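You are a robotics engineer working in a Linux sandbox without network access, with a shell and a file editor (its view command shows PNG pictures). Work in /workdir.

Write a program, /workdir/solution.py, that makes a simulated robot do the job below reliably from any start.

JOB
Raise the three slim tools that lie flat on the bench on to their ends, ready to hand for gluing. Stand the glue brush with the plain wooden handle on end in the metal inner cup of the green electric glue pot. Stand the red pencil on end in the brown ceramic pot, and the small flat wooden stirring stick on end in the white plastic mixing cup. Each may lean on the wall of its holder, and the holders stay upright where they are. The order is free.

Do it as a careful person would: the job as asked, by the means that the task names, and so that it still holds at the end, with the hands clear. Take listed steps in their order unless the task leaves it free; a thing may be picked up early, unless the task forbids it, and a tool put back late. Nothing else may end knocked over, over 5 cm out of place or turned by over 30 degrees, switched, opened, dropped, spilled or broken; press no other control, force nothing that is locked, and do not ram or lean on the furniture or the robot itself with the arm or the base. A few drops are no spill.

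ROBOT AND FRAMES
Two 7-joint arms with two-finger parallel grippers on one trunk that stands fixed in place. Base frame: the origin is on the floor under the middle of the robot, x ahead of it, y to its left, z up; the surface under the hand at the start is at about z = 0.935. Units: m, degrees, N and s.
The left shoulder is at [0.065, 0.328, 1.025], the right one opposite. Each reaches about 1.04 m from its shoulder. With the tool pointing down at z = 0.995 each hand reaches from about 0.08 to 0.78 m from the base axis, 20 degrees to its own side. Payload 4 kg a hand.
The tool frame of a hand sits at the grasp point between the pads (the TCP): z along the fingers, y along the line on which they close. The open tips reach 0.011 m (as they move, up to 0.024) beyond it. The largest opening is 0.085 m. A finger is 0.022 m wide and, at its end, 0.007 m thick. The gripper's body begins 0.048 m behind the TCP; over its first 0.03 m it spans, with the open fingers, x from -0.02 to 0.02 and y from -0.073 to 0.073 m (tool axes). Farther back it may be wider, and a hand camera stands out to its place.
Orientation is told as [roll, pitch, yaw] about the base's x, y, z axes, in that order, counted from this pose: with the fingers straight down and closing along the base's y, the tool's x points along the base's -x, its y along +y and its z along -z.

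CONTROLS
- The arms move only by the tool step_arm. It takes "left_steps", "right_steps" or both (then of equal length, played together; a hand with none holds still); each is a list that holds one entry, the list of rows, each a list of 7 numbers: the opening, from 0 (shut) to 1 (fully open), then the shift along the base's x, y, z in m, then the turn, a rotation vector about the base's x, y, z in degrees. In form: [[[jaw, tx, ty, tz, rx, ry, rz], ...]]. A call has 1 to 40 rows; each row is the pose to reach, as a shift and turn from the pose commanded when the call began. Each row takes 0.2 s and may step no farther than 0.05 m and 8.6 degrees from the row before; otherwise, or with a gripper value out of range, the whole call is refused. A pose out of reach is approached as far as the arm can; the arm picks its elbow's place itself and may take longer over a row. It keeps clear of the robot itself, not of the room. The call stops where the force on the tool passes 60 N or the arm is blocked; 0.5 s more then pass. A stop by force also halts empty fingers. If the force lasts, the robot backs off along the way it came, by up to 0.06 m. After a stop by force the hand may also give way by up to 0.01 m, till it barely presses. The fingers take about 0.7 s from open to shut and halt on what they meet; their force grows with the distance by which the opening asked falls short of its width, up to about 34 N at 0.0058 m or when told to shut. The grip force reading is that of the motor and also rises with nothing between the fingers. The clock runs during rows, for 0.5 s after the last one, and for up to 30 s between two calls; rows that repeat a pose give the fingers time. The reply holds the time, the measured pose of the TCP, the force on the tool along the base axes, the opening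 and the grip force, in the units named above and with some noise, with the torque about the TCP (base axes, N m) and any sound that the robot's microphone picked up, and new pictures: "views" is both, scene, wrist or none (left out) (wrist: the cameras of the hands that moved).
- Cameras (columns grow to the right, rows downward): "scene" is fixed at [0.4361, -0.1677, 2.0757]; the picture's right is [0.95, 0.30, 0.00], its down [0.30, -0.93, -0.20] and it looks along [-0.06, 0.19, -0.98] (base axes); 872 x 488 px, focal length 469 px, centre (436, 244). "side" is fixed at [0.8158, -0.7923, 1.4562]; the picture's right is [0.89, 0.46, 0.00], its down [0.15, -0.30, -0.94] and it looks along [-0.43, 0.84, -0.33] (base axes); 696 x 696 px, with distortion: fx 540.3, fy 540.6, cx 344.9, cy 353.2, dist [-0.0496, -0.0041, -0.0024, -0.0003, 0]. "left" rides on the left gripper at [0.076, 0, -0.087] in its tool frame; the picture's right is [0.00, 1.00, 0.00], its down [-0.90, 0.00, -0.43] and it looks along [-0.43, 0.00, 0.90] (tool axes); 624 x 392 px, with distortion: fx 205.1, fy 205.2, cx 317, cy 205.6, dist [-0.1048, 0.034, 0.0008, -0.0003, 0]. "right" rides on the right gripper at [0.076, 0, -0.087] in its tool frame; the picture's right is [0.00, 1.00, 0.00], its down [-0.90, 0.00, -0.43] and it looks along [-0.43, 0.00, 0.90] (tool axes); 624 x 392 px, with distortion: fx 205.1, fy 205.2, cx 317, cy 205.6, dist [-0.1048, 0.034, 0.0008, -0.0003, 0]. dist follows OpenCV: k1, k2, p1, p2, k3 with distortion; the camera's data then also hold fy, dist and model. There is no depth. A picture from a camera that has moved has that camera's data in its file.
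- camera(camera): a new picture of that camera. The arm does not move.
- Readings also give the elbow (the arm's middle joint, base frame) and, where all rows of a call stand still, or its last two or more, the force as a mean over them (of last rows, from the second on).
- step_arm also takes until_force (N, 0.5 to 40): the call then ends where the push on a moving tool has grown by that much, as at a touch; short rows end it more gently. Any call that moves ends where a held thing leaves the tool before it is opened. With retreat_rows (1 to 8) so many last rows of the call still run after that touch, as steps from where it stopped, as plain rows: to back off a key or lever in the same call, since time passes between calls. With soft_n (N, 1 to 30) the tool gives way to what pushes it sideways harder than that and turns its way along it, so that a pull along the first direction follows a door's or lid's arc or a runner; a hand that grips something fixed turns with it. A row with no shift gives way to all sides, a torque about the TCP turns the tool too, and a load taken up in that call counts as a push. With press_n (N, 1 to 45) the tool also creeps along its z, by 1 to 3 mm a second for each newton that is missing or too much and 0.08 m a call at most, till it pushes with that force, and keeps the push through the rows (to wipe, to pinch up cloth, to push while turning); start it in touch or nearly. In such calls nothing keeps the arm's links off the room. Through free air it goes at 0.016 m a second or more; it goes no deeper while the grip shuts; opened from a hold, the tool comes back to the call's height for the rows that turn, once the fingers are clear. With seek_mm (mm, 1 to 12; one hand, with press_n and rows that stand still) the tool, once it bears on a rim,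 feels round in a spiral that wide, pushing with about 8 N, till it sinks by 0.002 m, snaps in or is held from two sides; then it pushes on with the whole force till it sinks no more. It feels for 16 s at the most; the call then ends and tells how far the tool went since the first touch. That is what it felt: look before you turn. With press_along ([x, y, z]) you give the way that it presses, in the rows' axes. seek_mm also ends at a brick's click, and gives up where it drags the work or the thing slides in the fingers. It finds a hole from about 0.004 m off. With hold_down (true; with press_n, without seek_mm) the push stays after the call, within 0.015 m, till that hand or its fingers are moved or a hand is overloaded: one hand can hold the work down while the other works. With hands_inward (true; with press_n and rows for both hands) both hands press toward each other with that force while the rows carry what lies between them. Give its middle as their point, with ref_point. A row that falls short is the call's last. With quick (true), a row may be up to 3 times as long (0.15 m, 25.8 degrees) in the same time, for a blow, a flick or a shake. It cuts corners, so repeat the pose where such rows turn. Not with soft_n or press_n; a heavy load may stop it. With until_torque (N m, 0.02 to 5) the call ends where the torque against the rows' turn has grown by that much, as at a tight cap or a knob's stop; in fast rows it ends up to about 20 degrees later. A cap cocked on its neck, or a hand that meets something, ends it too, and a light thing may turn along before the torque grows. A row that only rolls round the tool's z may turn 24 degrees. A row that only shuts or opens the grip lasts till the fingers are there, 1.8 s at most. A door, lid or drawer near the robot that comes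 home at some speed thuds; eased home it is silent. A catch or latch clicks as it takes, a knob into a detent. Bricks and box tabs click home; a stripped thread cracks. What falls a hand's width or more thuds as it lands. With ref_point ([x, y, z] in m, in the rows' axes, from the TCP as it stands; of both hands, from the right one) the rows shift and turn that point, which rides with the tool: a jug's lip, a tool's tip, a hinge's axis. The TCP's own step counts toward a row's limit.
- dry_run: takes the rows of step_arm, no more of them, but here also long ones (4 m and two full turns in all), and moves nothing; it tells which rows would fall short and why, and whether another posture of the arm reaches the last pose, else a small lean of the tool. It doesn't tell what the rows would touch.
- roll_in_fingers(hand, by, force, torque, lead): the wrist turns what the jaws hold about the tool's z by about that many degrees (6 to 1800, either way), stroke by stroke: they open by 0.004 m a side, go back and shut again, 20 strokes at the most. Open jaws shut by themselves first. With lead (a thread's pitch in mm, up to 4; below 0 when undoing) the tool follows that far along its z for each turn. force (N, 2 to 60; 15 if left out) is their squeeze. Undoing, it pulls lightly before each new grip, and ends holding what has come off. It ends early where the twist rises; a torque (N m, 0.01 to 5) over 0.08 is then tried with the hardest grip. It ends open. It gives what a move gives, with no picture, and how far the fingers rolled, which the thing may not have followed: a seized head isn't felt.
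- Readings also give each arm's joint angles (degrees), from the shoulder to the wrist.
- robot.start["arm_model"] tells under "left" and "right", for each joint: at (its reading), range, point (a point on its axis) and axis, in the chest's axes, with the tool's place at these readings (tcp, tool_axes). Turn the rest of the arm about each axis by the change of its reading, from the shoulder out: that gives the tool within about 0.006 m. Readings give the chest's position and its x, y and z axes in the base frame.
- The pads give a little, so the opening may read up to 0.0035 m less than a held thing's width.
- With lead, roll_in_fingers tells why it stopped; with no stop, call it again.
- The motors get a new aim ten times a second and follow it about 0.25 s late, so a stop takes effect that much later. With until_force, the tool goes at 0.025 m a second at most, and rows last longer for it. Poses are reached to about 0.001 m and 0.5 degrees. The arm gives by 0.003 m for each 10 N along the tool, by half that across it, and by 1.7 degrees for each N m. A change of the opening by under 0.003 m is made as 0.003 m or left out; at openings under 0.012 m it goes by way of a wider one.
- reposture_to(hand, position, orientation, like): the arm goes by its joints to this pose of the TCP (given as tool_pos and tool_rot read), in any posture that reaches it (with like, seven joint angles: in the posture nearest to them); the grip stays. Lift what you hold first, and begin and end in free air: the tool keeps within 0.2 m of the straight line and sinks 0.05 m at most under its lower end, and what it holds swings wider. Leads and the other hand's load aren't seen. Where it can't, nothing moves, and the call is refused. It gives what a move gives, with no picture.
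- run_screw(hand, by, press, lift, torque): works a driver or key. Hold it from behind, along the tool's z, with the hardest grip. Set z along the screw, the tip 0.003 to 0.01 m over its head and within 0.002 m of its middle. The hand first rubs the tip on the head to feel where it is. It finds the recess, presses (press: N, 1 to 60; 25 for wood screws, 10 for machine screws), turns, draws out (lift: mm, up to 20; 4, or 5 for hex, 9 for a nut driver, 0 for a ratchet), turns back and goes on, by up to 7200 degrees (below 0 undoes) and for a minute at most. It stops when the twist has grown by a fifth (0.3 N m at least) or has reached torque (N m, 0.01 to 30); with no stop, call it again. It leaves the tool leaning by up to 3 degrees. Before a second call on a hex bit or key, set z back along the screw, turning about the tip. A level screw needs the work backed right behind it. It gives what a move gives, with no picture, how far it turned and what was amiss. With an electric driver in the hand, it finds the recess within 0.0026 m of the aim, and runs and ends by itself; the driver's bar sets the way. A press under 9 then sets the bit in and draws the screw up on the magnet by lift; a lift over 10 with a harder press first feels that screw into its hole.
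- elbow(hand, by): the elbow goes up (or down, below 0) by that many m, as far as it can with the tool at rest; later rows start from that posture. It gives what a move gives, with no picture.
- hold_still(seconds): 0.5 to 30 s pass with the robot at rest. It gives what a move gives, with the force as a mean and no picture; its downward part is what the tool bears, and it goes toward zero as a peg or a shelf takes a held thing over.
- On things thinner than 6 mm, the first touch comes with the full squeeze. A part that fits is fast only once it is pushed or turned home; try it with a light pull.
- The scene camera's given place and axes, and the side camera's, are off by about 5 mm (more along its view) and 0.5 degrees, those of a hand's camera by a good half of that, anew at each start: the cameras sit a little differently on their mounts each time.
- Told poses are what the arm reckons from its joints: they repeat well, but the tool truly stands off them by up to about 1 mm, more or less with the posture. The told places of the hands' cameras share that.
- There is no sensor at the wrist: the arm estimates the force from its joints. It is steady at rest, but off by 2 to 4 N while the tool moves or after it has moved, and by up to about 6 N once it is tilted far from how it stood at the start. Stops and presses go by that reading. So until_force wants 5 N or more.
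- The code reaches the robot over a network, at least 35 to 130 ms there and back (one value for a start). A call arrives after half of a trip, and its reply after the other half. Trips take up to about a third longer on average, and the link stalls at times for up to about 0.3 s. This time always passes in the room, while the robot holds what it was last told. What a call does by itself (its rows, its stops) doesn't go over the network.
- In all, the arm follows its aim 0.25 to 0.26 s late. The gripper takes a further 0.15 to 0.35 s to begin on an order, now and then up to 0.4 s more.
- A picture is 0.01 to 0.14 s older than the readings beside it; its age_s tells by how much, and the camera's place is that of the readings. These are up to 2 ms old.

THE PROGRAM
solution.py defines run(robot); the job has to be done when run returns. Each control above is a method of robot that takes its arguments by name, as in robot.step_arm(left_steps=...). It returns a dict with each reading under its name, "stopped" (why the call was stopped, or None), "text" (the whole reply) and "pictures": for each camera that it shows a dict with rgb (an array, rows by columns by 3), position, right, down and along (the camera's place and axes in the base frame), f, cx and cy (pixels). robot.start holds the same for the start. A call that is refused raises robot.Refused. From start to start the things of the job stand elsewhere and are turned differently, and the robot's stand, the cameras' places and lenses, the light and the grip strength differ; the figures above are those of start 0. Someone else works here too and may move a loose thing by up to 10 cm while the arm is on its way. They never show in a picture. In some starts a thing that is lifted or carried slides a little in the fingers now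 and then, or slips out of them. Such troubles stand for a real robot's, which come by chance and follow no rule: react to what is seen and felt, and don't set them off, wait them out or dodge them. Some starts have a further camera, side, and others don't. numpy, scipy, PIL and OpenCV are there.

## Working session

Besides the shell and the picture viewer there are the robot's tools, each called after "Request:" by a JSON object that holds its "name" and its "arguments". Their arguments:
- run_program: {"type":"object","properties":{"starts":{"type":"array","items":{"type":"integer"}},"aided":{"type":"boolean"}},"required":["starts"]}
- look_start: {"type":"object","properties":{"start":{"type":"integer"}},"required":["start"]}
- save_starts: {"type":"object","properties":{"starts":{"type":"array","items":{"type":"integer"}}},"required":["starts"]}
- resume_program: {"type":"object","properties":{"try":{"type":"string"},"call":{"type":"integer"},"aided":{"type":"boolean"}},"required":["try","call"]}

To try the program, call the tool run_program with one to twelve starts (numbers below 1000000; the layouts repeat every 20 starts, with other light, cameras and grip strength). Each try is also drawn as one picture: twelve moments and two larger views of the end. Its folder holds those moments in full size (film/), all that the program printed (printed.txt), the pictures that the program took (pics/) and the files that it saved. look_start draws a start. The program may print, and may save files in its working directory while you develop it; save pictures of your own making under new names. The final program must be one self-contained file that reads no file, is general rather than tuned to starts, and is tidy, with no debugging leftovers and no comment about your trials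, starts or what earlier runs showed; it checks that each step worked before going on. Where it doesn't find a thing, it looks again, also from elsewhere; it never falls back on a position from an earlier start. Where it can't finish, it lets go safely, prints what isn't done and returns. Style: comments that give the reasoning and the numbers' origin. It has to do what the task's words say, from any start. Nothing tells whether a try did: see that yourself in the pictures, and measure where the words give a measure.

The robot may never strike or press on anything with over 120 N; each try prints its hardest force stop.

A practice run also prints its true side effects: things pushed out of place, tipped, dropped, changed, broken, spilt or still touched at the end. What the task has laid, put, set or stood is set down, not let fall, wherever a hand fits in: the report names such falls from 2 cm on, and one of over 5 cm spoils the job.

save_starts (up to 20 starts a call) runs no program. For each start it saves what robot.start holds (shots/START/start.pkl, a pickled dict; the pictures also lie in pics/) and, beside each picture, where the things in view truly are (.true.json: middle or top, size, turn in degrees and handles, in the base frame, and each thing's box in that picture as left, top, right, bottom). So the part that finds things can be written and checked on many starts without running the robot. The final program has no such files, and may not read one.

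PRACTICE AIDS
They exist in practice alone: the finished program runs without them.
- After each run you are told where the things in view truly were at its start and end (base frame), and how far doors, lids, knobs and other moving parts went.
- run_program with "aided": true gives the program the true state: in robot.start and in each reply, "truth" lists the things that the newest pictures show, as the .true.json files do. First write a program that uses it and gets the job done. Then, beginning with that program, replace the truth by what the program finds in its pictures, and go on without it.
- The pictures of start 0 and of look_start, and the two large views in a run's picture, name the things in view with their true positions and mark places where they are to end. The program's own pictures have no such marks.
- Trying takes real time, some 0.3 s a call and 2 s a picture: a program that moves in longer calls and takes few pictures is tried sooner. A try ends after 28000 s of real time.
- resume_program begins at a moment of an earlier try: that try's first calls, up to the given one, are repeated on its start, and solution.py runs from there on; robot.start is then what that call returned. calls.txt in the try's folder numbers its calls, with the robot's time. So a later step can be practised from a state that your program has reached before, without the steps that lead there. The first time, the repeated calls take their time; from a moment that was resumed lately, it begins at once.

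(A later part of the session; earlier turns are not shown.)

```bash
cd /workdir && sed -n 480,920p solution.py
```

```text
        """Points 0.07 apart or so from the shoulder by the elbow and the wrist to the TCP."""
        return between([points[:, joint] for joint in (1, 3, 5, 7)], [6, 5, 4])

    def step(self, q, pose):
        """The smallest joint move toward the pose: the arm's own way of following rows."""
        points, axes, tool = self.forward(q)
        twist = 0.5 * np.cross(tool, axes_of(pose), axis=1).sum(2)
        error = np.concatenate([pose[:, :3] - points[:, 7], twist], 1)
        jacobian = np.concatenate([np.cross(axes, points[:, 7:] - points[:, :7]), axes], 2)
        gram = np.swapaxes(jacobian, 1, 2) @ jacobian + 1e-4 * np.eye(6)
        return np.degrees(jacobian @ np.linalg.solve(gram, error[..., None]))[..., 0], points

    def follow(self, q, paths):
        """Joint angles at the end of paths (n, steps, 6), and what each path costs the joints."""
        spare, low, near = np.full((3, len(q)), np.inf)
        jerk, miss = np.zeros((2, len(q)))
        for pose in np.swapaxes(paths, 0, 1):
            before = q
            for _ in range(2):
                move, points = self.step(q, pose)
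                q = q + np.clip(move, -40, 40)
            spare = np.minimum(spare, np.minimum(q - self.low, self.high - q).min(1))
            jerk = np.maximum(jerk, np.abs(q - before).max(1))
            miss = np.maximum(miss, norm(points[:, 7] - pose[:, :3], axis=1))
            low = np.minimum(low, points[:, 3, 2])
            apart = distance.cdist(self.links(points).reshape(-1, 3), self.obstacles)
            near = np.minimum(near, apart.reshape(len(q), -1).min(1))
        # 15 degrees to spare cover the few by which the arm departs from this model. Big joint
        # moves for a small step mean a singular posture. The elbow is to stay over everything.
        cost = (np.maximum(0, 15 - spare) ** 2 / 15 + 0.3 * np.maximum(0, jerk - 22)
                + 100 * np.maximum(0, BENCH + 0.30 - low) + crowding(near - OWN_GAP, 0.09))
        return q, cost + REJECT * ((spare < 2) | (miss > 0.02) | (near < OWN_GAP))

    def parked_postures(self, hand):
        """Postures at the parking place with the elbow up and out: the shoulder bent either way,
        and the hand rolled to four angles across the last joint's range."""
        q = np.array([[-110.0, 18.0, -115.0, 86.0, 17.0, 98.0, 60.0]])
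        pose = np.array([[*parking(hand), 90 * SIDES[hand], 0.0, 0.0]])
        for _ in range(20):
            q = q + 0.5 * self.step(q, pose)[0]
        q1, q2, q3, *rest, _ = q[0]
        return np.array([[*shoulder, *rest, roll] for roll in (-135, -45, 45, 135)
                         for shoulder in ((q1, q2, q3), (q1 + 180, -q2, q3 + 180))])

    def pose(self, q):
        points, _, tool = self.forward(q[None])
        return pose_of(points[0, 7], tool[0])


def hand_spheres(opening):
    """Spheres [x, y, z, radius] in the tool frame that cover the hand, as seen from the side."""
    half = opening / 2
    spheres = [[0, 0, -0.095, 0.042], [0, 0, -0.14, 0.046], [0, 0, -0.19, 0.046],   # palm, wrist
               [0, 0, -0.24, 0.048], [0, 0, -0.30, 0.060],
               [-0.038, 0, -0.10, 0.032], [0.078, 0, -0.098, 0.027]]                # boxes on it
    for s in (1, -1):
        spheres += [[0.006, s * (half + 0.003), 0.017, 0.007],                      # fingertip
                    [-0.006, s * (half + 0.003), 0.017, 0.007],
                    [0, s * (half + 0.005), 0.0, 0.012],
                    [0, s * (half + 0.018), -0.022, 0.016],                         # linkage
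                    [0, s * (half / 2 + 0.037), -0.043, 0.017],
                    [0, s * 0.054, -0.066, 0.017], [0, s * 0.018, -0.048, 0.022],
                    [0.075, s * 0.028, -0.147, 0.026]]                              # white plate
    return np.array(spheres)


class Room:
    """What hand and tool must keep off: upright cylinders, balls and the back of the bench."""

    def __init__(self, pot):
        # Posts are [x, y, radius, top]. These are the robot's mast and shoulders.
        self.posts = [[*MAST, 0.06, 2.0], [0.06, 0.33, 0.06, 1.09], [0.06, -0.33, 0.06, 1.09]]
        self.balls = []     # [x, y, z, radius]
        # Till the glue pot is found, the hands keep to the front two thirds of their reach.
        self.edge, self.clutter, self.shelf = 0.20, 0.42, 0.60
        if pot is not None:
            # As measured in the pictures: the bench begins 0.5 before the pot's axis, the piano
            # keys and trays 0.235 and the shelf 0.04. Then the pot's housing, the thermometer on
            # its far rim, the glue jar and the bottles.
            x, y = pot
            self.edge, self.clutter, self.shelf = x - 0.5, x - 0.235, x - 0.04
            self.posts += [[x, y, 0.080, BENCH + 0.130], [x + 0.05, y, 0.012, BENCH + 0.195],
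                           [x - 0.01, y + 0.20, 0.040, BENCH + 0.10],
                           [x + 0.11, y + 0.31, 0.11, BENCH + 0.30]]

    def gaps(self, points):
        """The distance from each point to the nearest obstacle (the bench top is not one)."""
        x, y, z = np.moveaxis(points.astype(np.float32), -1, 0)

        def corner(side, above):
            outside = np.hypot(np.maximum(side, 0), np.maximum(above, 0))
            return outside + np.minimum(np.maximum(side, above), 0)

        # The keys and trays are up to 0.055 high; the shelf's underside is 0.44 above the bench.
        gap = np.minimum(corner(self.clutter - x, z - BENCH - 0.055),
                         corner(self.shelf - x, BENCH + 0.44 - z))
        for px, py, radius, top in self.posts:
            gap = np.minimum(gap, corner(np.hypot(x - px, y - py) - radius, z - top))
        for px, py, pz, radius in self.balls:
            gap = np.minimum(gap, np.sqrt((x - px) ** 2 + (y - py) ** 2 + (z - pz) ** 2) - radius)
        return gap

    def hand_gap(self, poses, opening):
        """The hand's least clearance along paths (n, steps, 6); only fingers may near the bench."""
        spheres = hand_spheres(opening)
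        points = to_world(poses, spheres[:, :3])
        over_bench = np.where(spheres[:, 2] < -0.03, points[..., 2] - BENCH, 1.0)
        return (np.minimum(self.gaps(points), over_bench) - spheres[:, 3]).min((-1, -2))

    def carry_cost(self, poses, held, tool):
        """What paths (n, steps, 6) cost with the tool in the hand (one rod for each path): for want
        of room, and for carrying it out beyond the bench's edge or over other things."""
        points = to_world(poses, along_rod(held, tool.length, 8)[:, None])
        gap = (np.minimum(self.gaps(points), points[..., 2] - BENCH) - tool.width / 2).min((-1, -2))
        below = self.gaps(points * [1, 1, 0] + (BENCH + 0.02) * UP)
        harm = (below < 0.015) + 4 * np.clip((self.edge + 0.05 - points[..., 0]) / 0.05, 0, 1)
        # Should it sag by some 35 degrees on the way, it had better not sweep a holder along.
        sag = 0.6 * norm(points[..., :2] - poses[..., None, :2], axis=-1, keepdims=True)
        sagged = np.maximum(0, self.gaps(points - sag * UP).min((-1, -2)))
        return (crowding(self.hand_gap(poses[:, 1::2], tool.width), 0.04) + crowding(gap, 0.022)
                + 8 * harm.mean((-1, -2)) + 0.3 * crowding(sagged, 0.015))


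def crowding(gap, wanted):
    """The cost of a clearance: none at the wanted one, 20 at a touch, and rising fast beyond."""
    return 20 * np.maximum(0, 1 - gap / wanted) ** 2 + 4000 * np.maximum(0, -gap)


def viewing_pose(target, yaw, pitch, away):
    """The poses from which the hand's camera sees the target straight along the fingers, which is
    the middle of the part of its picture that they leave free."""
    pose = np.stack(np.broadcast_arrays(0.0, 0.0, 0.0, yaw, pitch, 0.0), -1)
    pose[..., :3] = target - axes_of(pose) @ CAMERA_AT
    return backed(pose, away)


# flip: the end that lies as the rod's top goes down. tilt: of the fingers toward the end that goes
# down; the hand's camera is on that side too, so that it sees the holder. hold: as in Tool.holds.
# aside: the pinch only serves to lay a tool that is hemmed in somewhere else, so any part will do.
Pinch = namedtuple("Pinch", "flip tilt hold aside")


def pinch_height(tilt):
    """The lowest corner of the pads goes right down to the bench: the stick is only 0.006 thick."""
    return BENCH + 0.0005 + TIP_REACH * cos(tilt) + TIP_HALF * sin(tilt)


def pinch_pose(tool, rod, pinch):
    """The pose that pinches the lying rod, and the rod as it then sits in the tool frame."""
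    middle = rod.foot + rod.axis * tool.length / 2
    axis = -rod.axis if pinch.flip else rod.axis
    position = middle + axis * (pinch.hold + TIP_REACH * sin(pinch.tilt))
    position[2] = pinch_height(pinch.tilt)
    pose = np.array([*position, np.degrees(np.arctan2(axis[1], axis[0])), pinch.tilt, 0.0])
    axes = axes_of(pose)
    return pose, Rod((middle - axis * tool.length / 2 - position) @ axes, axis @ axes)


def standing_pose(holder, centre, held, yaw, offset):
    """The poses at which held rods stand in the holder. They lean toward the hand: a tool that has
    sagged in the fingers has its foot farther ahead, and so still finds the mouth."""
    pitch = slant_of(held) - 90 - holder.lean
    pose = np.stack(np.broadcast_arrays(0.0, 0.0, 0.0, yaw, pitch, 0.0), -1)
    foot = to_world(pose, held.foot[..., None, :])[..., 0, :]
    pose[..., :3] = np.array([*centre, holder.floor + 0.002]) - offset * heading(yaw) - foot
    return pose


def plan_carry(arm, room, tool, centre, q, begin, held, detours):
    """For n arms that hold the tool at the poses begin: m ways into the holder for each. Returns
    their costs (n, m) and corners (n, m, 4, 6): halfway, viewing the holder, over it, standing."""
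    holder = tool.holder
    which, turn, away, bend = combinations(range(len(q)), np.arange(-240.0, 241.0, 20.0),
                                           VIEWING_DISTANCES, range(len(detours)))
    held, detour = Rod(held.foot[which], held.axis[which]), np.array(detours)[bend]
    yaw = begin[which, 3] + turn
    stand = standing_pose(holder, centre, held, yaw, holder.offset)
    # The foot enters nearer to the middle, with room to spare.
    over = raised(standing_pose(holder, centre, held, yaw, 0.7 * holder.offset),
                  holder.rim - holder.floor + OVER_RIM)
    # Swung halfway up, the hand is on its way anyhow, and its camera still sees into the mouth.
    view = viewing_pose(np.array([*centre, holder.rim]), yaw, -44.0, away)
    via = (begin[which] + view) / 2
    via[:, :3] += detour
    way = between([begin[which], via, view, over], [8, 8, 4])
    last = between([over, stand, backed(stand, DRAW_BACK)], [3, 2])
    cost = (arm.follow(q[which], np.concatenate([way, last], 1))[1] + np.abs(turn) / 90
            + 15 * norm(detour, axis=1))
    ok = cost < REJECT
    cost[ok] += (room.carry_cost(way[ok], Rod(held.foot[ok], held.axis[ok]), tool)
                 + crowding(room.hand_gap(last[ok], RELEASE_OPENING), 0.025))
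    return cost.reshape(len(q), -1), np.stack([via, view, over, stand], 1).reshape(len(q), -1, 4, 6)


# A plan for a pinch at pose, with the rod as it is then held and the joints once it is lifted. The
# hand may set out as it stands (posture None), or after changing to one of its parked postures.
Plan = namedtuple("Plan", "cost hand pinch posture pose held joints")


def plan_pick(hand, room, tool, rod, aside):
    """The ways in which this hand can get to the tool and lift it, the best first."""
    flips = (False, True) if aside or tool is not BRUSH else (False,)   # bristles go into the glue
    holds = (0.0, 0.02, 0.04, 0.06) if aside else tool.holds
    pinches = [Pinch(*choice, aside) for choice in itertools.product(flips, (0, 15, 30), holds)]
    poses, helds = zip(*[pinch_pose(tool, rod, pinch) for pinch in pinches])
    poses = np.array(poses)
    cost = crowding(room.hand_gap(between([raised(poses, HOVER), poses], [6]), PICK_OPENING), 0.02)
    # Upright pads have the longest hold on the tool, and near its middle the least twist to bear.
    cost += [p.tilt / 15 + 60 * (p.hold - holds[0]) for p in pinches]

    postures = np.vstack([hand.joints, hand.arm.postures])
    starts = np.array([hand.aim] + [hand.arm.pose(q) for q in hand.arm.postures])
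    i, j, k = combinations(range(len(pinches)), range(len(postures)), (0, 1))
    goal = poses[i].copy()
    turn = wrap(goal[:, 3] - starts[j, 3])
    goal[:, 3] = starts[j, 3] + turn - k * 360 * np.sign(turn)      # the short or the long way
    keep = np.abs(goal[:, 3] - starts[j, 3]) < np.where(j == 0, 270, 120)
    i, j, goal = i[keep], j[keep], goal[keep]
    way = between(approach(starts[j], goal) + [goal, raised(goal, HOVER)], [2, 16, 3, 3, 3])
    q, strain = hand.arm.follow(postures[j], way)
    cost = cost[i] + strain + 4 * (j > 0) + np.abs(goal[:, 3] - starts[j, 3]) / 180
    return [Plan(cost[n], hand, pinches[i[n]], postures[j[n]] if j[n] else None, goal[n],
                 helds[i[n]], q[n]) for n in np.argsort(cost)[:200] if cost[n] < REJECT]


def with_carry(picks, room, tool, centre, detours):
    """One hand's plans, each with the cost of its best way on into the holder."""
    if not picks:
        return []
    _, hands, _, _, poses, helds, joints = zip(*picks)
    costs = plan_carry(hands[0].arm, room, tool, centre, np.array(joints), raised(poses, HOVER),
                       Rod(*map(np.array, zip(*helds))), detours)[0].min(1)
    return [plan._replace(cost=plan.cost + cost) for plan, cost in zip(picks, costs)
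            if plan.cost + cost < REJECT]


def approach(start, goal):
    """The corners of the way from start to hovering over goal: up, across and down."""
    return [start, at_least(start, TRAVEL), at_least(goal, TRAVEL), raised(goal, HOVER)]


# ---------------------------------------------------------------------------------------------
# Moving
# ---------------------------------------------------------------------------------------------
class Setback(Exception):
    """A step didn't work. The hands make safe, and the next attempt begins with a new look."""


def offsets(poses, origin):
    """The shifts and the rotation vectors that lead from origin to the poses."""
    turns = Rotation.from_matrix(axes_of(poses) @ axes_of(origin).T)
    return poses[:, :3] - origin[:3], turns.as_rotvec(degrees=True)


class Hand:
    """One arm and its gripper: turns paths into rows and keeps the latest readings."""

    def __init__(self, robot, name):
        self.robot, self.name, self.arm = robot, name, Arm(robot.start, name)
        self.jaw = FULL
        self.note(robot.start)
        self.aim = self.pose        # the pose last commanded; its yaw runs on beyond half a turn
        self.pinched = self.held = None     # a tool in the tool frame: as it was gripped, and now
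        self.home, self.bias = None, 0.0    # the pose to lay it down at; how far out its marks show

    def note(self, reply):
        self.stopped = reply.get("stopped")
        axes = rotation(reply[self.name + "_tool_rot"])
        self.pose = pose_of(reply[self.name + "_tool_pos"], axes)
        self.joints = np.array(reply[self.name + "_joint angles"])
        self.elbow = np.array(reply[self.name + "_elbow"])
        self.opening = reply[self.name + "_opening"]

    def holding(self):
        return self.jaw == 0 and self.opening > 0.003       # empty fingers read 0

    def play(self, poses, **options):
        """Runs the poses as rows. True on arrival."""
        for first in range(0, len(poses), 40):
            part = poses[first:first + 40]
            rows = np.column_stack([np.full(len(part), self.jaw / FULL), *offsets(part, self.aim)])
            steps = {self.name + "_steps": [rows.tolist()]}
            try:
                self.note(self.robot.step_arm(**steps, views="none", **options))
            except self.robot.Refused as refusal:
                self.stopped = str(refusal)
                return False
            # How far the hand is from each row, with 0.002 m counted for a degree.
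            shifts, turns = offsets(part, self.pose)
            off = np.maximum(norm(shifts, axis=1), 0.002 * norm(turns, axis=1))
            if self.stopped or off[-1] > 0.006:
                self.aim = with_yaw_near(self.pose, part[off.argmin()])
                return False
            self.aim = part[-1]
        return True

    def move(self, corners, pace=1.0, **options):
        """Along straight legs through the corners, easing in and out. True on arrival."""
        poses = np.vstack([self.aim, *corners])
        step = np.diff(poses, axis=0)
        # A row may be 0.05 and 8.6 degrees long; this stays a fifth below that.
        effort = np.maximum(norm(step[:, :3], axis=1) / 0.04,
                            (np.hypot(step[:, 3], step[:, 4]) + np.abs(step[:, 5])) / 7.0) / pace
        done = np.r_[0, np.cumsum(effort + 1e-9)]
        count = int(np.ceil(done[-1])) + 2
        speed = np.minimum(1, (np.minimum(np.arange(count), np.arange(count)[::-1]) + 1) / 3)
        at = np.cumsum(speed) / speed.sum() * done[-1]
        rows = np.stack([np.interp(at, done, column) for column in poses.T], 1)
        return self.play(rows, **options)

    def go(self, corners, pace=1.0, **options):
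        """A move through free air, which has to arrive."""
        if not self.move(corners, pace, **options):
            raise Setback(f"the {self.name} hand didn't arrive ({self.stopped or 'out of reach'})")

    def grip(self, opening):
        """The fingers take up to 0.75 s to begin and 0.7 s to move: 5 rows and the pause after."""
        self.jaw = opening
        self.play(np.tile(self.aim, (5, 1)))

    def reposture(self, q):
        pose = self.arm.pose(q)
        angles = Rotation.from_matrix(axes_of(pose) @ DOWN).as_euler("xyz", degrees=True)
        try:
            self.note(self.robot.reposture_to(hand=self.name, position=pose[:3].tolist(),
                                              orientation=angles.tolist(), like=q.tolist()))
        except self.robot.Refused:
            return False
        self.aim = with_yaw_near(self.pose, pose)
        return not self.stopped

    def look(self):
        return View(self.robot.camera(camera=self.name)["pictures"][self.name], self.opening)

    def turns(self):
        """Yaws to choose among: a full turn and a little more about the present one."""
        return self.aim[3] + np.arange(-200.0, 201.0, 20.0)

    def travel(self, room, goals, extra=0.0):
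        """Up to the height of free travel, and on to the one of the goals that suits best."""
        start = np.tile(self.aim, (len(goals), 1))
        above = at_least(start, TRAVEL)
        way = between([start, above, goals], [3, 20])
        cost = (self.arm.follow(np.tile(self.joints, (len(goals), 1)), way)[1] + extra
                + 3 * crowding(room.hand_gap(way[:, 2:], self.jaw), 0.03)
                + np.abs(goals[:, 3] - start[:, 3]) / 90)
        return cost.min() < REJECT and self.move([above[0], goals[cost.argmin()]])

    def parked(self):
        return norm(self.pose[:3] - parking(self.name)) < 0.02

    def park(self, room):
        """Takes the hand beside the work, and the elbow out beyond the shoulder."""
        def to_nearest(postures):
            return any(map(self.reposture, sorted(postures, key=lambda q: norm(q - self.joints))))

        usual = self.arm.postures
        backward = usual * [1, 1, 1, 1, 1, -1, 1] - [0, 0, 0, 0, 180, 0, 0]     # of the wrist
        goals = np.array([[*parking(self.name), yaw, 0, 0] for yaw in self.turns()])
        if not (self.parked() or self.travel(room, goals)):
            # No straight way there: by the joints then, from high enough for their wider swing.
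            self.move([at_least(self.aim, TRAVEL + 0.06)])
            if not to_nearest([*usual, *backward]):
                raise Setback(f"the {self.name} hand can't get out of the way")
        # With its wrist bent backward the arm has little room left. The robot finds a way out of
        # that only from some postures, so it is taken through them in turn.
        for posture in backward:
            if self.joints[5] > 0 or to_nearest(usual):
                break
            self.reposture(posture)
        if self.elbow[1] * SIDES[self.name] < 0.38:
            to_nearest(usual)

    def take(self, tool, held):
        """Notes a tool just pinched. It still lies flat, so a picture tells how far out its marks
        seem to be, through the errors of pinch and camera; later ones are held against that."""
        self.pinched, self.held, self.home = held, held, self.aim.copy()
        slides = np.arange(-0.005, 0.0051, 0.001)      # anything farther off is a knot in the wood
        score = match_held(self.look(), tool, placed(self.pose, shifted(held, 0.0, slides)))
        self.bias = slides[np.argmax(score - 10 * np.abs(slides))]

    def has_sagged(self, tool, view):
        """Whether the tool has shifted in the fingers by more than the view can err; if so, that
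        is noted. By its weight it can only swing down and slide out."""
        if not self.holding():
            raise Setback("it slipped out")
        swing, slide = combinations(np.arange(0.0, 60.0), np.arange(0, 0.021, 0.001))
        rods, seeming = (shifted(self.pinched, swing, slide + bias) for bias in (0.0, self.bias))
        score = match_held(view, tool, placed(self.pose, seeming))
        # It can't swing back, so less swing than is noted means that an earlier view misled.
        moved = ((norm(rods.foot - self.held.foot, axis=1) > 0.008)
                 | (slant_of(rods) < slant_of(self.held) - 0.5))
        # A clear mark scores 0.8. Of what explains the picture, the least change is believed.
        best = np.argmax(score - 0.002 * swing - 8 * slide - 0.15 * moved)
        if moved[best]:
            self.held = Rod(rods.foot[best], rods.axis[best])
        return moved[best]

    def resting(self, room, tool):
        """The corners of the way to just above where the held tool is to be laid down: as near to
        its home as leaves room for a new pinch."""
        # It may go across at three heights; the greatest clears everything though its foot hangs.
        span, heights = np.linspace(-0.1, 0.1, 9), (BENCH + HOVER, TRAVEL - 0.05, TRAVEL + 0.05)
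        choices = combinations(span, span, np.arange(-360.0, 361.0, 30.0), heights)
        dx, dy, turn, high = (c[np.abs(self.home[3] + choices[2] - self.aim[3]) < 220]
                              for c in choices)
        # Tilted farther, the palm would near the bench; the bench then swings the tool back.
        tilt = min(slant_of(self.held), 35.0)
        goals = np.tile([*self.home[:2], pinch_height(tilt), self.home[3], tilt, 0], (len(turn), 1))
        goals[:, [0, 1, 3]] += np.column_stack([dx, dy, turn])
        start = np.tile(self.aim, (len(goals), 1))
        corners = [at_least(start, high), at_least(goals, high), raised(goals, 0.025)]
        costs = self.way_costs(room, tool, between([start, *corners], [2, 16, 6]))
        # The palm is 0.073 wide to either side, and about as far above a tool that it pinches.
        palm = room.gaps(to_world(raised(goals, 0.073), along_rod(self.held, tool.length, 8)))
        costs += (crowding(np.maximum(0, palm.min(1)), 0.1) + 10 * np.hypot(dx, dy)
                  + np.abs(wrap(turn)) / 10)
        return [corner[costs.argmin()] for corner in corners]

    def way_costs(self, room, tool, ways):
        """What the ways cost the held tool and the arm."""
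        return (room.carry_cost(ways, Rod(*(v[None] for v in self.held)), tool)
                + self.arm.follow(np.tile(self.joints, (len(ways), 1)), ways)[1])

    def make_safe(self, room, tool):
        """Sets down what the hand holds, and draws it up from the bench."""
        for _ in range(4):      # where a way falls short, another is planned from there
            if not self.holding() or self.move(self.resting(room, tool), 0.7):
                break
        if self.holding():
            self.move([np.r_[self.aim[:2], pinch_height(self.aim[4]), self.aim[3:]]], 0.1,
                      until_force=8)
        if self.jaw == 0:
            self.grip(PICK_OPENING)
        self.move([at_least(self.aim, BENCH + HOVER + TIP_REACH)], 0.5)


# ---------------------------------------------------------------------------------------------
# The job
# ---------------------------------------------------------------------------------------------
HOLDERS = (POT, CUP, JAR)
```

```bash
cd /workdir && sed -n 920,1320p solution.py
```

```text
HOLDERS = (POT, CUP, JAR)
# The least score of a match that is believed; other things on the bench stay below it.
SURE = {POT: 0.44, CUP: 0.55, JAR: 0.72, BRUSH: 0.72, STICK: 0.65, PENCIL: 0.62}
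SURE_STANDING = {BRUSH: 0.65, STICK: 0.82, PENCIL: 0.55}    # the stick is most like its background
# Where to look for a thing that isn't found: all over the part of the bench that the hands reach.
FRONT = [(0.36, y) for y in (0.2, -0.05, -0.3)] + [(0.27, y) for y in (-0.45, -0.15, 0.1, 0.4)]
BACK = [(0.62, y) for y in (0.15, 0.4, -0.1, -0.35)]
ROUGH = 0.01                    # a place with a larger error wants a closer look
STILL = 0.008                   # some three pixels of the scene camera; a lesser shift is none
CLOSE_BY = 0.13                 # so far from its holder, the scene camera may see a standing tool
TRIES, ROUNDS = 3, 3            # goes at a tool before the next has its turn, and rounds of that


def rod_at(tool, place):
    axis = heading(place[2])
    return Rod(np.array([*place[:2], BENCH + tool.thick / 2]) - axis * tool.length / 2, axis)


class Job:
    def __init__(self, robot):
        self.robot = robot
        self.hands = [Hand(robot, name) for name in SIDES]
        self.places = {}        # [x, y] of the holders, [x, y, angle] of the tools that lie
        self.errors = {}        # how far off each of these may be
        self.lifted = set()     # tools that may be in their holders
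        self.standing = set()   # tools that were seen to be
        self.tried = {tool: [] for tool in TOOLS}   # (hand, *pinch) of the plans set out on

    def room(self, without=None):
        room = Room(self.places.get(POT))
        for thing, place in self.places.items():
            if isinstance(thing, Holder):
                room.posts.append([*place, thing.radius, thing.rim])
            elif thing is not without:
                points = along_rod(rod_at(thing, place), thing.length, 12)
                room.balls += [[*point, thing.width / 2] for point in points]
        for tool in self.lifted - {without}:
            # However it has settled, it leans out over the rim by no more than this.
            if tool.holder in self.places:
                room.posts.append([*self.places[tool.holder], tool.holder.radius + 0.03,
                                   tool.holder.floor + tool.length])
        return room

    # ----- finding things -----

    def possible(self, thing):
        """Tells for places whether the thing can be there: that rules out its look-alikes."""
        back = self.room().clutter if POT in self.places else 0.6

        def test(places):
            x = places[..., 0]
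            if thing is POT:
                return x > 0.4
            ok = (x > 0.14) & (x < back + 0.01 * (thing is not STICK) - 0.005)
            if thing is STICK and BRUSH in self.places:     # its handle is of the same wood
                brush = rod_at(BRUSH, self.places[BRUSH])
                off = places - brush.foot[:2]
                along = np.clip(off @ brush.axis[:2], 0, BRUSH.length)
                ok &= norm(off - along[..., None] * brush.axis[:2], axis=-1) > 0.013
            if thing in self.standing:      # seen from above, it passes for one that lies close by
                ok &= norm(places - self.places[thing.holder], axis=-1) > CLOSE_BY
            return ok
        return test

    def find(self, view, thing, near, reach):
        """Notes where the view shows the thing, unless a better view has shown it there too.
        It is searched for in a square about near, which may also be a list of spots."""
        score, place = max((match(view, thing, spot, reach, self.possible(thing))
                            for spot in np.reshape(near, (-1, 2))), key=lambda found: found[0])
        error = view.error(np.array([*place[:2], thing.rim if thing in HOLDERS else BENCH]))
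        old, old_error = self.places.get(thing), self.errors.get(thing)
        expected = old is not None and norm(place[:2] - old[:2]) < error + old_error
        # That the best match comes just where the thing was last is evidence in itself.
        if score < SURE[thing] * (1 if not expected else 0.55 if thing in HOLDERS else 0.8):
            return False
        if old is not None and thing in (STICK, PENCIL):
            place[2] = old[2] + wrap(2 * (place[2] - old[2])) / 2   # keep calling the same end foot
        if expected and error > max(old_error, ROUGH):
            return True
        if expected and thing in HOLDERS and old_error < ROUGH:
            place = (place + old) / 2       # cameras in other poses err in other directions
        self.places[thing], self.errors[thing] = place, error
        return True

    def loose(self):
        return HOLDERS + tuple(tool for tool in TOOLS if tool not in self.standing)

    def scene(self):
        return View(self.robot.camera(camera="scene")["pictures"]["scene"])

    def overview(self, things):
        view = self.scene()
        return [thing for thing in things if self.find(
            view, thing, [(0.7 if thing is POT else 0.35, y) for y in (0.3, -0.3)], 0.3)]

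    def scan(self, view, spot):
        """Brings the things about the spot up to date, and returns those that the view shows."""
        found = []
        for thing in self.loose():
            # A thing may have been moved by up to 0.1 from where it was known to be.
            near, reach = (self.places[thing][:2], 0.13) if thing in self.places else (spot, 0.2)
            if norm(np.subtract(near, spot[:2])) < 0.25 and self.find(view, thing, near, reach):
                found.append(thing)
        return found

    def make_way(self, hand=None):
        for other in self.hands:
            if other is not hand:
                other.park(self.room())

    def look_at(self, spot, height, slant=0.0, hand=None, unlike=()):
        """The view of a hand's camera on the spot. As far as room allows, its line of sight is by
        slant off the vertical, and 45 degrees off the lines in unlike."""
        target = np.array([*spot[:2], height])
        for hand in [hand] if hand else self.hands[::1 if spot[1] > -0.05 else -1]:
            self.make_way(hand)
            pitch, yaw = combinations((0.0, -20.0, -40.0, -60.0), hand.turns())
            goals = viewing_pose(target, yaw, pitch, 0.27)
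            extra = np.abs(pitch + slant) / 7
            for line in unlike:
                extra += 50 * np.maximum(0, axes_of(goals)[..., 2] @ line - cos(45))
            hand.jaw = FULL
            if hand.travel(self.room(), goals, extra):
                break
        return hand.look()

    def locate(self, thing):
        """Has a hand's camera look where the thing is thought to be, and then everywhere."""
        spots = BACK + FRONT if thing is POT else FRONT
        if thing in self.places:
            spots = [self.places[thing][:2]] + spots
        for spot in spots:
            if thing in self.scan(self.look_at(spot, POT.rim if thing is POT else CUP.rim), spot):
                return True
            self.places.pop(thing, None)
        return False

    def survey(self):
        """Finds the tools roughly, and all holders exactly: those not aimed at are in the way."""
        self.make_way()
        self.overview(self.loose())
        for holder in HOLDERS:
            if holder not in self.places or self.errors[holder] > ROUGH:
                self.locate(holder)

    def stands(self, tool, hand=None):
        """Whether two pictures from different sides show the tool in its holder in the same way.
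        A hand that has just let go of it is well placed for the first."""
        rim, earlier = np.array([*self.places[tool.holder], tool.holder.rim]), []
        for count in range(5):
            view = (hand.look() if hand and not count else
                    self.look_at(rim, rim[2], 60.0, hand, [line for line, _ in earlier]))
            line, score = unit(rim - view.position), match_standing(view, tool, rim[:2])
            both = [np.minimum(score, old) for other, old in earlier if line @ other < cos(20)]
            if np.max(both, initial=0) > SURE_STANDING[tool]:
                self.places.pop(tool, None)     # from above it may have passed for a lying one
                return True
            earlier.append((line, score))
        return False

    def lies(self, tool):
        """Whether a hand's camera bears out that the tool lies on the bench, off its holder."""
        if tool not in self.places:
            return False
        place = self.places[tool][:2]
        return (norm(place - self.places[tool.holder]) > CLOSE_BY
                and self.find(self.look_at(place, BENCH), tool, place, 0.04))

    # ----- fetching a tool -----

    def plans(self, tool):
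        """The plans for the tool as it lies, the best first."""
        def picks(aside):
            return [plan_pick(hand, room, tool, rod, aside) for hand in self.hands]

        def cost(plan):         # what has been tried before makes way for something different
            traits = (plan.hand, *plan.pinch[:3])
            return plan.cost + sum(a == b for old in tried for a, b in zip(traits, old))

        room, rod = self.room(tool), rod_at(tool, self.places[tool])
        tried, centre = self.tried[tool], self.places[tool.holder]
        for detours in ([0.02 * UP], DETOURS):      # bent ways take far longer to go through
            plans = [plan for some in picks(False)
                     for plan in with_carry(some, room, tool, centre, detours)]
            if any(plan.cost < REJECT / 3 for plan in plans):
                return sorted(plans, key=cost)
        # Laying it aside first beats a plan that all but touches something (20, on top of the 25 or
        # so of a roomy one), but less so each time that it hasn't helped.
        toll = 0.45 * REJECT * (1 + sum(aside for *_, aside in tried))
        plans += [plan._replace(cost=plan.cost + toll) for some in picks(True) for plan in some]
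        return sorted(plans, key=cost)

    def hover(self, tool):
        """Brings a hand over the tool by the best plan that it can carry through."""
        refused = []
        for plan in self.plans(tool):
            hand, posture = plan.hand, plan.posture
            if (hand, str(posture)) in refused:
                continue
            self.make_way(hand)
            if posture is not None:
                hand.park(self.room(tool))
                refused += [(hand, str(None)), (hand, str(posture))]
                if not hand.reposture(posture):
                    continue
            self.tried[tool].append((hand, *plan.pinch))
            hand.jaw = FULL
            hand.go(approach(hand.aim, plan.pose)[1:])
            return hand, plan.pinch
        raise Setback("no hand can reach it")

    def fetch(self, tool):
        """Pinches the tool and lifts it. Returns the hand."""
        def aim():
            pose, held = pinch_pose(tool, rod_at(tool, self.places[tool]), pinch)
            way = between([raised(pose, HOVER), pose], [6])
            return with_yaw_near(pose, hand.aim), held, self.room(tool).hand_gap(way, PICK_OPENING)

        def look():
            if tool not in self.scan(hand.look(), self.places[tool][:2]) and not self.locate(tool):
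                raise Setback("it isn't found")

        for _ in range(5):
            hand, pinch = self.hover(tool)
            planned = aim()[2]
            look()
            pose, held, gap = aim()
            if (norm(pose[:3] + HOVER * UP - hand.aim[:3]) > 0.035
                    or abs(pose[3] - hand.aim[3]) > 10 or gap < min(planned - 0.002, 0.008)):
                self.tried[tool].pop()
                continue        # things lie otherwise than the plan had them

            hand.jaw = PICK_OPENING
            hand.go([raised(pose, HOVER)])
            hand.go([raised(pose, 0.02)], 0.5, until_force=8)
            if self.still_there(hand, tool):
                pose, held, _ = aim()
                if self.pinch(hand, tool, pose, held):
                    if pinch.aside and tool is BRUSH:   # best with its bristles toward the pot
                        hand.home[3] = 0.0 if pinch.flip else 180.0
                    if pinch.aside:
                        raise Setback("it is hemmed in, and is first laid down where there is room")
                    self.lift(hand, tool)
                    return hand
            hand.go([raised(pose, HOVER)], 0.6)
            hand.grip(FULL)
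            look()
        raise Setback("it can't be gripped")

    def still_there(self, hand, tool):
        """A last look from just above the tool, which may have been moved as the hand came down.
        It tells the tool's line exactly, but not its ends: those are shaded or out of sight."""
        view, before, possible = hand.look(), self.places[tool], self.possible(tool)
        angles = before[2] + np.arange(-5, 5.1, 0.5)
        score, place = match_rod(view, tool, before[:2], 0.008, angles, 0.0007, possible)
        # Moved along itself by 0.02, a tool would fit a tenth better there than here.
        if score < max(0.8 * SURE[tool], match(view, tool, before[:2], 0.06, possible)[0] - 0.07):
            return False
        axis = heading(place[2])[:2]
        place[:2] -= (place[:2] - before[:2]) @ axis * axis
        self.places[tool] = place
        return True

    def pinch(self, hand, tool, pose, held):
        """The last bit down and the grip. False where the fingers don't get the tool."""
        hand.move([raised(pose, 0.012), pose], 0.1, until_force=8)
        if hand.pose[2] > pose[2] + 0.003:      # a finger has come down on something
            return False
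        hand.grip(0.0)
        if not (hand.holding() and hand.opening < tool.width + 0.004):
            hand.grip(PICK_OPENING)
            return False
        hand.take(tool, held)
        del self.places[tool]
        self.lifted.discard(tool)
        return True

    def lift(self, hand, tool):
        """Raises the tool, slanting toward free bench if it lay near the edge or other things."""
        span = np.linspace(-0.06, 0.06, 5)
        shifts = np.column_stack(combinations(span, span, 0, 0, 0, 0))
        clear, tops = raised(hand.aim, 0.012), raised(hand.aim, HOVER) + shifts
        ways = between([np.tile(clear, (len(tops), 1)), tops], [6])
        costs = hand.way_costs(self.room(tool), tool, ways) + 10 * norm(shifts, axis=1)
        hand.go([clear, tops[costs.argmin()]], 0.4)
        if hand.has_sagged(tool, hand.look()):
            # Its foot has to come up from among the holders, and by half as much again to be safe.
            drop = BENCH + HOVER - placed(hand.pose, hand.held).foot[2]
            hand.go([raised(hand.aim, 1.5 * max(drop, 0.0))], 0.6)

    # ----- standing it up -----

    def bring(self, hand, tool):
        """Carries the tool to where the hand's camera sees the holder, till that is where the plan
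        has it. Returns the poses over the holder and standing in it."""
        holder = tool.holder
        for _ in range(4):
            centre = self.places[holder]
            held = Rod(hand.held.foot[None], hand.held.axis[None])
            (costs,), (ways,) = plan_carry(hand.arm, self.room(tool), tool, centre,
                                           hand.joints[None], hand.aim[None], held, DETOURS)
            if costs.min() >= REJECT:
                break
            via, viewing, over, stand = ways[costs.argmin()]
            hand.go([via, viewing])
            view = hand.look()
            sagged = hand.has_sagged(tool, view)
            if not self.find(view.hide(tool, placed(hand.pose, hand.held)), holder, centre, 0.13):
                self.overview([holder])
                continue
            shift = np.r_[self.places[holder] - centre, 0, 0, 0, 0]
            if norm(shift) < 0.015 and not sagged:
                return over + shift, stand + shift
        raise Setback(f"it can't be brought to the {holder.name}")

    def glimpse(self, holder):
        """The holder's place as the scene camera has it; nan where an arm hides it. That camera is
        off by up to 0.02, but by the same each time, so it tells well whether a thing has moved."""
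        score, place = match(self.scene(), holder, self.places[holder], 0.13, self.possible(holder))
        return place if score > SURE[holder] else np.full(2, np.nan)

    def stand(self, hand, tool):
        """Lowers the tool into its holder and lets go."""
        def in_place(slack):
            now = self.glimpse(holder)
            if norm(now - before) > slack or norm(now - self.places[holder]) > 0.035:
                self.places[holder], self.errors[holder] = now, 2 * ROUGH
                return False
            if norm(now - before) > STILL:
                self.places[holder] = self.places[holder] + now - before
            return True

        holder = tool.holder
        self.lifted.add(tool)
        for _ in range(3):
            over, stand = self.bring(hand, tool)
            before = self.glimpse(holder)
            hand.go([over])
            if hand.has_sagged(tool, hand.look()) or not in_place(STILL):
                continue
            if hand.move([raised(over, -OVER_RIM / 2), raised(stand, 0.006)], 0.12, until_force=7):
                # The pinch may be 0.01 out along the tool, so the floor is felt for, and slowly.
                hand.move([raised(stand, -0.010)], 0.035, until_force=6)
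            if not hand.holding():
                raise Setback("it slipped out")
            # A tool that has slid in the fingers touches down a bit early; on the rim, by 0.08.
            # A holder that has shifted by less than its radius was only nudged from the inside.
            if in_place(0.02) and hand.pose[2] < stand[2] + 0.025:
                hand.grip(RELEASE_OPENING)
                hand.go([backed(hand.aim, DRAW_BACK)], 0.5)
                return
            hand.go([over], 0.5)
        raise Setback(f"it doesn't go into the {holder.name}")

    def attempt(self, tool):
        """One go at the tool, from wherever it is now. True if it then stands in its holder."""
        self.survey()
        if tool.holder not in self.places:
            raise Setback(f"the {tool.holder.name} isn't found")
        if tool in self.lifted and not self.lies(tool) and self.stands(tool):
            return True
        if tool not in self.places and not self.locate(tool):
            raise Setback("it isn't found")
        hand = self.fetch(tool)
        self.stand(hand, tool)
        return self.stands(tool, hand)

    def review(self):
        """It has to hold at the end: whatever the scene camera casts doubt on gets a close look."""
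        self.make_way()
        upright = self.overview(HOLDERS)
        self.standing = {tool for tool in self.standing if tool.holder in upright
                         or (tool.holder in self.places and self.stands(tool))}
        self.make_way()
        self.standing -= {tool for tool in self.overview(self.standing) if self.lies(tool)}
        self.make_way()

    def run(self):
        for _ in range(ROUNDS):
            # A tool is tried again at once: the next one, when it stands, may be in its way.
            for tool, _ in itertools.product(TOOLS, range(TRIES)):
                try:
                    if tool not in self.standing and self.attempt(tool):
                        self.standing.add(tool)
                except Setback as setback:
                    print(f"Setback with the {tool.name}: {setback}.")
                    for hand in self.hands:
                        hand.make_safe(self.room(tool), tool)
            with contextlib.suppress(Setback):      # a hand that can't park is high and clear
                self.review()
            if len(self.standing) == len(TOOLS):
                break
        for tool in TOOLS:
            if tool not in self.standing:
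                print(f"Not done: the {tool.name} isn't seen standing in the {tool.holder.name}.")


def run(robot):
    Job(robot).run()
```

```bash
cd /workdir && cat dev/t_mount.py; echo ------; cat dev/t_mount4.py; echo -----; cat dev/x_lean.py; echo ----; cat dev/build.sh; cat dev/rep.sh
```

```text
import sys,glob,pickle,json,os,cv2,time,numpy as np
sys.path.insert(0,'dev')
from clean import *
np.set_printoptions(precision=1,suppress=True,linewidth=200)
def load(f):
    p=json.load(open(f+'.json')); p['rgb']=cv2.imread(f+'.png')[...,::-1].copy()
    M=np.array([p['right'],p['down'],p['along']]).T
    a=np.arctan2(.43,.9); C=np.array([[0,1,0],[-np.cos(a),0,-np.sin(a)],[-np.sin(a),0,np.cos(a)]]).T
    ax=M@C.T; u,_,v=np.linalg.svd(ax); ax=u@v
    return p,pose_of(np.array(p['position'])-ax@CAMERA_AT,ax)
def outline(opening):
    half=opening/2
    corners=np.array([[.011,half+.006,.011],[.011,half,.011],[-.011,half,.011],[-.011,half,-.015]])
    pts=between([c for c in corners],[5,5,5])
    out=np.repeat([[.7,0,.7],[0,-1,0],[0,-1,0]],5,0)*.001
    return np.vstack([pts,pts*[1,-1,1]]),np.vstack([out,out*[1,-1,1]])
def mount(view,pose,opening):
    pts,out=outline(opening)
    span=np.arange(-.014,.0141,.001)
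    shifts=np.column_stack(combinations(span,span,span))
    a,b=(view.at(to_world(pose,pts+k*out)-(shifts@axes_of(pose).T)[:,None])[...,0] for k in(1,-1))
    score=np.tanh(a-b).mean(1)
    return peak(score.reshape(3*[len(span)]),shifts.reshape(3*[len(span)]+[3]))
if __name__=='__main__':
    ims=[];R=[]
    for d in sorted(glob.glob('runs/0[23][07]_start1*')):
        if d[5:8] not in('020','027','030'): continue
        for h in SIDES:
            p,pose=load(f'{d}/pics/000_{h}'); v=View(p); t=time.time(); s,m=mount(v,pose,.0853); R.append([s*100,*m*1000])
            v.position=v.position+axes_of(pose)@m; u,w=v.pixels(to_world(pose,outline(.0853)[0]))
            im=cv2.resize(p['rgb'][225:325,205:425,::-1],None,fx=2,fy=2,interpolation=cv2.INTER_CUBIC)
            for x,y in zip(u,w): cv2.circle(im,(int((x-205+.5)*2),int((y-225+.5)*2)),1,(0,0,255),-1)
            cv2.putText(im,f'{s:.2f} {m*1000}',(90,14),0,.45,(0,255,255),1); ims.append(im)
    R=np.array(R); print(time.time()-t,R.mean(0),R.std(0),R.min(0),R.max(0))
    o=np.argsort(R[:,0]); ims=[ims[i] for i in list(o[:12])+list(o[-4:])]
    cv2.imwrite('pics/a.png',np.vstack([np.hstack(ims[i:i+4]) for i in range(0,16,4)]))
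------
import sys,glob,pickle,json,os,cv2,time,numpy as np
sys.path.insert(0,'dev')
from clean import *
from t_mount import load
from multiprocessing import Pool
np.set_printoptions(precision=1,suppress=True,linewidth=200)
span=np.arange(-.015,.0151,.001); SH=np.column_stack(combinations(span,span,span)); G=3*[len(span)]
def outline(opening):
    half=opening/2
    corners=np.array([[.011,half+.006,.011],[.011,half,.011],[-.011,half,.011],[-.011,half,-.015]])
    pts=between([c for c in corners],[5,5,5])
    out=np.repeat([[.7,0,.7],[0,-1,0],[0,-1,0]],5,0)*.001
    return np.vstack([pts,pts*[1,-1,1]]),np.vstack([out,out*[1,-1,1]])
def fits(view,pose,opening):
    pts,out=outline(opening)
    a,b,c=(view.at(to_world(pose,pts+k*out)-(SH@axes_of(pose).T)[:,None])[...,0] for k in(1,-1,-3))
    e=np.tanh(a-b); pr=((SH/[.003,.003,.005])**2).sum(1)/2
    return [e.mean(1), e.mean(1)-.01*pr, e.mean(1)-.5*b.std(1), e.mean(1)-.3*b.mean(1), e.mean(1)-.3*c.mean(1),e.mean(1)-.3*c.mean(1)-.005*pr, np.sqrt(np.maximum(e,0)).mean(1)-.3*c.mean(1)]
pk=lambda s:peak(s.reshape(G),SH.reshape(G+[3]))[1]
def one(d):
    cv2.setNumThreads(1); out=[]
    try: L=pickle.load(open(d+'/log.pkl','rb'))
    except Exception: return out
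    if not open(d+'/lines.txt').read().startswith('   0.0'): return out
    for h in SIDES:
        p,pose=load(f'{d}/pics/000_{h}'); F=[fits(View(p),pose,.0853)]; ns=[-1]
        for n,(ch,tool,hand,pose,op,pic,T) in enumerate(L):
            if hand==h and op>.08 and len(F)<4: F.append(fits(View(pic),pose,op)); ns.append(n)
        if len(F)<3: continue
        ref=pk(np.sum(F,0)[4])
        out.append((d,h,ns,ref,[[pk(s)-ref for s in f] for f in F]))
    return out
if __name__=='__main__':
    ds=[d for d in sorted(glob.glob('runs/0*_start*')) if int(d[5:8])>=14]
    with Pool(2) as P: R=sum(P.map(one,ds),[])
    pickle.dump(R,open('dev/mount4.pkl','wb'))
    first=np.array([r[4][0] for r in R])*1000; rest=np.array([x for r in R for x in r[4][1:]])*1000
    for E in (first,rest):
        n=norm(E,axis=2); print(len(E),'>2',(n>2).sum(0),'>4',(n>4).sum(0),'max',n.max(0),'median',np.median(n,0))
    for r in R:
        for n,x in zip(r[2],r[4]):
            if norm(x[4])>.004: print(r[0],r[1],n,r[3]*1000,x[4]*1000)
-----
import numpy as np
_g=Hand.grip; _s=Job.stand
def grip(self,opening,_g=_g,say=say,T=T,st=st,robot=robot):
    if opening!=RELEASE_OPENING: return _g(self,opening)
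    tool=st['tool']; job=st['job']; TN={POT:'glue pot liner',JAR:'brush jar',CUP:'mixing cup'}
    def rep(tag):
        r=robot.camera(camera=self.name)
        for t in r['truth']:
            if t['name'] in (tool.name,TN[tool.holder]): T[t['name']]=t
        t=T[tool.name]; h=np.array(T[TN[tool.holder]]['centre'])
        a=heading(self.aim[3]); M=np.array([a,np.cross(UP,a),UP]); b=placed(self.pose,self.held)
        say('!!LEAN',tag,tool.name,'true mid',(M@(np.array(t['centre'])-[*h[:2],tool.holder.floor])*1000).round(0),'tilt',t['tilt'],
            'believed mid',(M@(b.foot+b.axis*tool.length/2-[*h[:2],tool.holder.floor])*1000).round(0),'holder err',(M[:2,:2]@(job.places[tool.holder]-h[:2])*1000).round(0))
        return t
    t=rep('before'); say('!!REC',t,self.aim)
    _g(self,opening); rep('after ')
def stand(self,hand,tool,_s=_s):
    _s(self,hand,tool); raise RuntimeError
Hand.grip=grip
----
#!/bin/bash
cd /workdir
cat dev/p1_head.py dev/p2_see.py dev/p3_plan.py dev/p4_move.py dev/p5_job.py > dev/clean.py
if [ "$1" = clean ]; then cp dev/clean.py solution.py; else
cat dev/clean.py dev/spy.py > solution.py; python3 -c "print('EXPERIMENT='+repr(open('$1').read() if '$1' else ''))" >> solution.py; fi
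python3 -m py_compile solution.py && wc -l solution.py
#!/bin/bash
for d in runs/$1_start*; do echo "# $d"; grep -h '!!\|END' $d/lines.txt | sed 's/; the commanded pose.*//; s/stopped in row/row/' | cut -c1-${2:-150}; done
```

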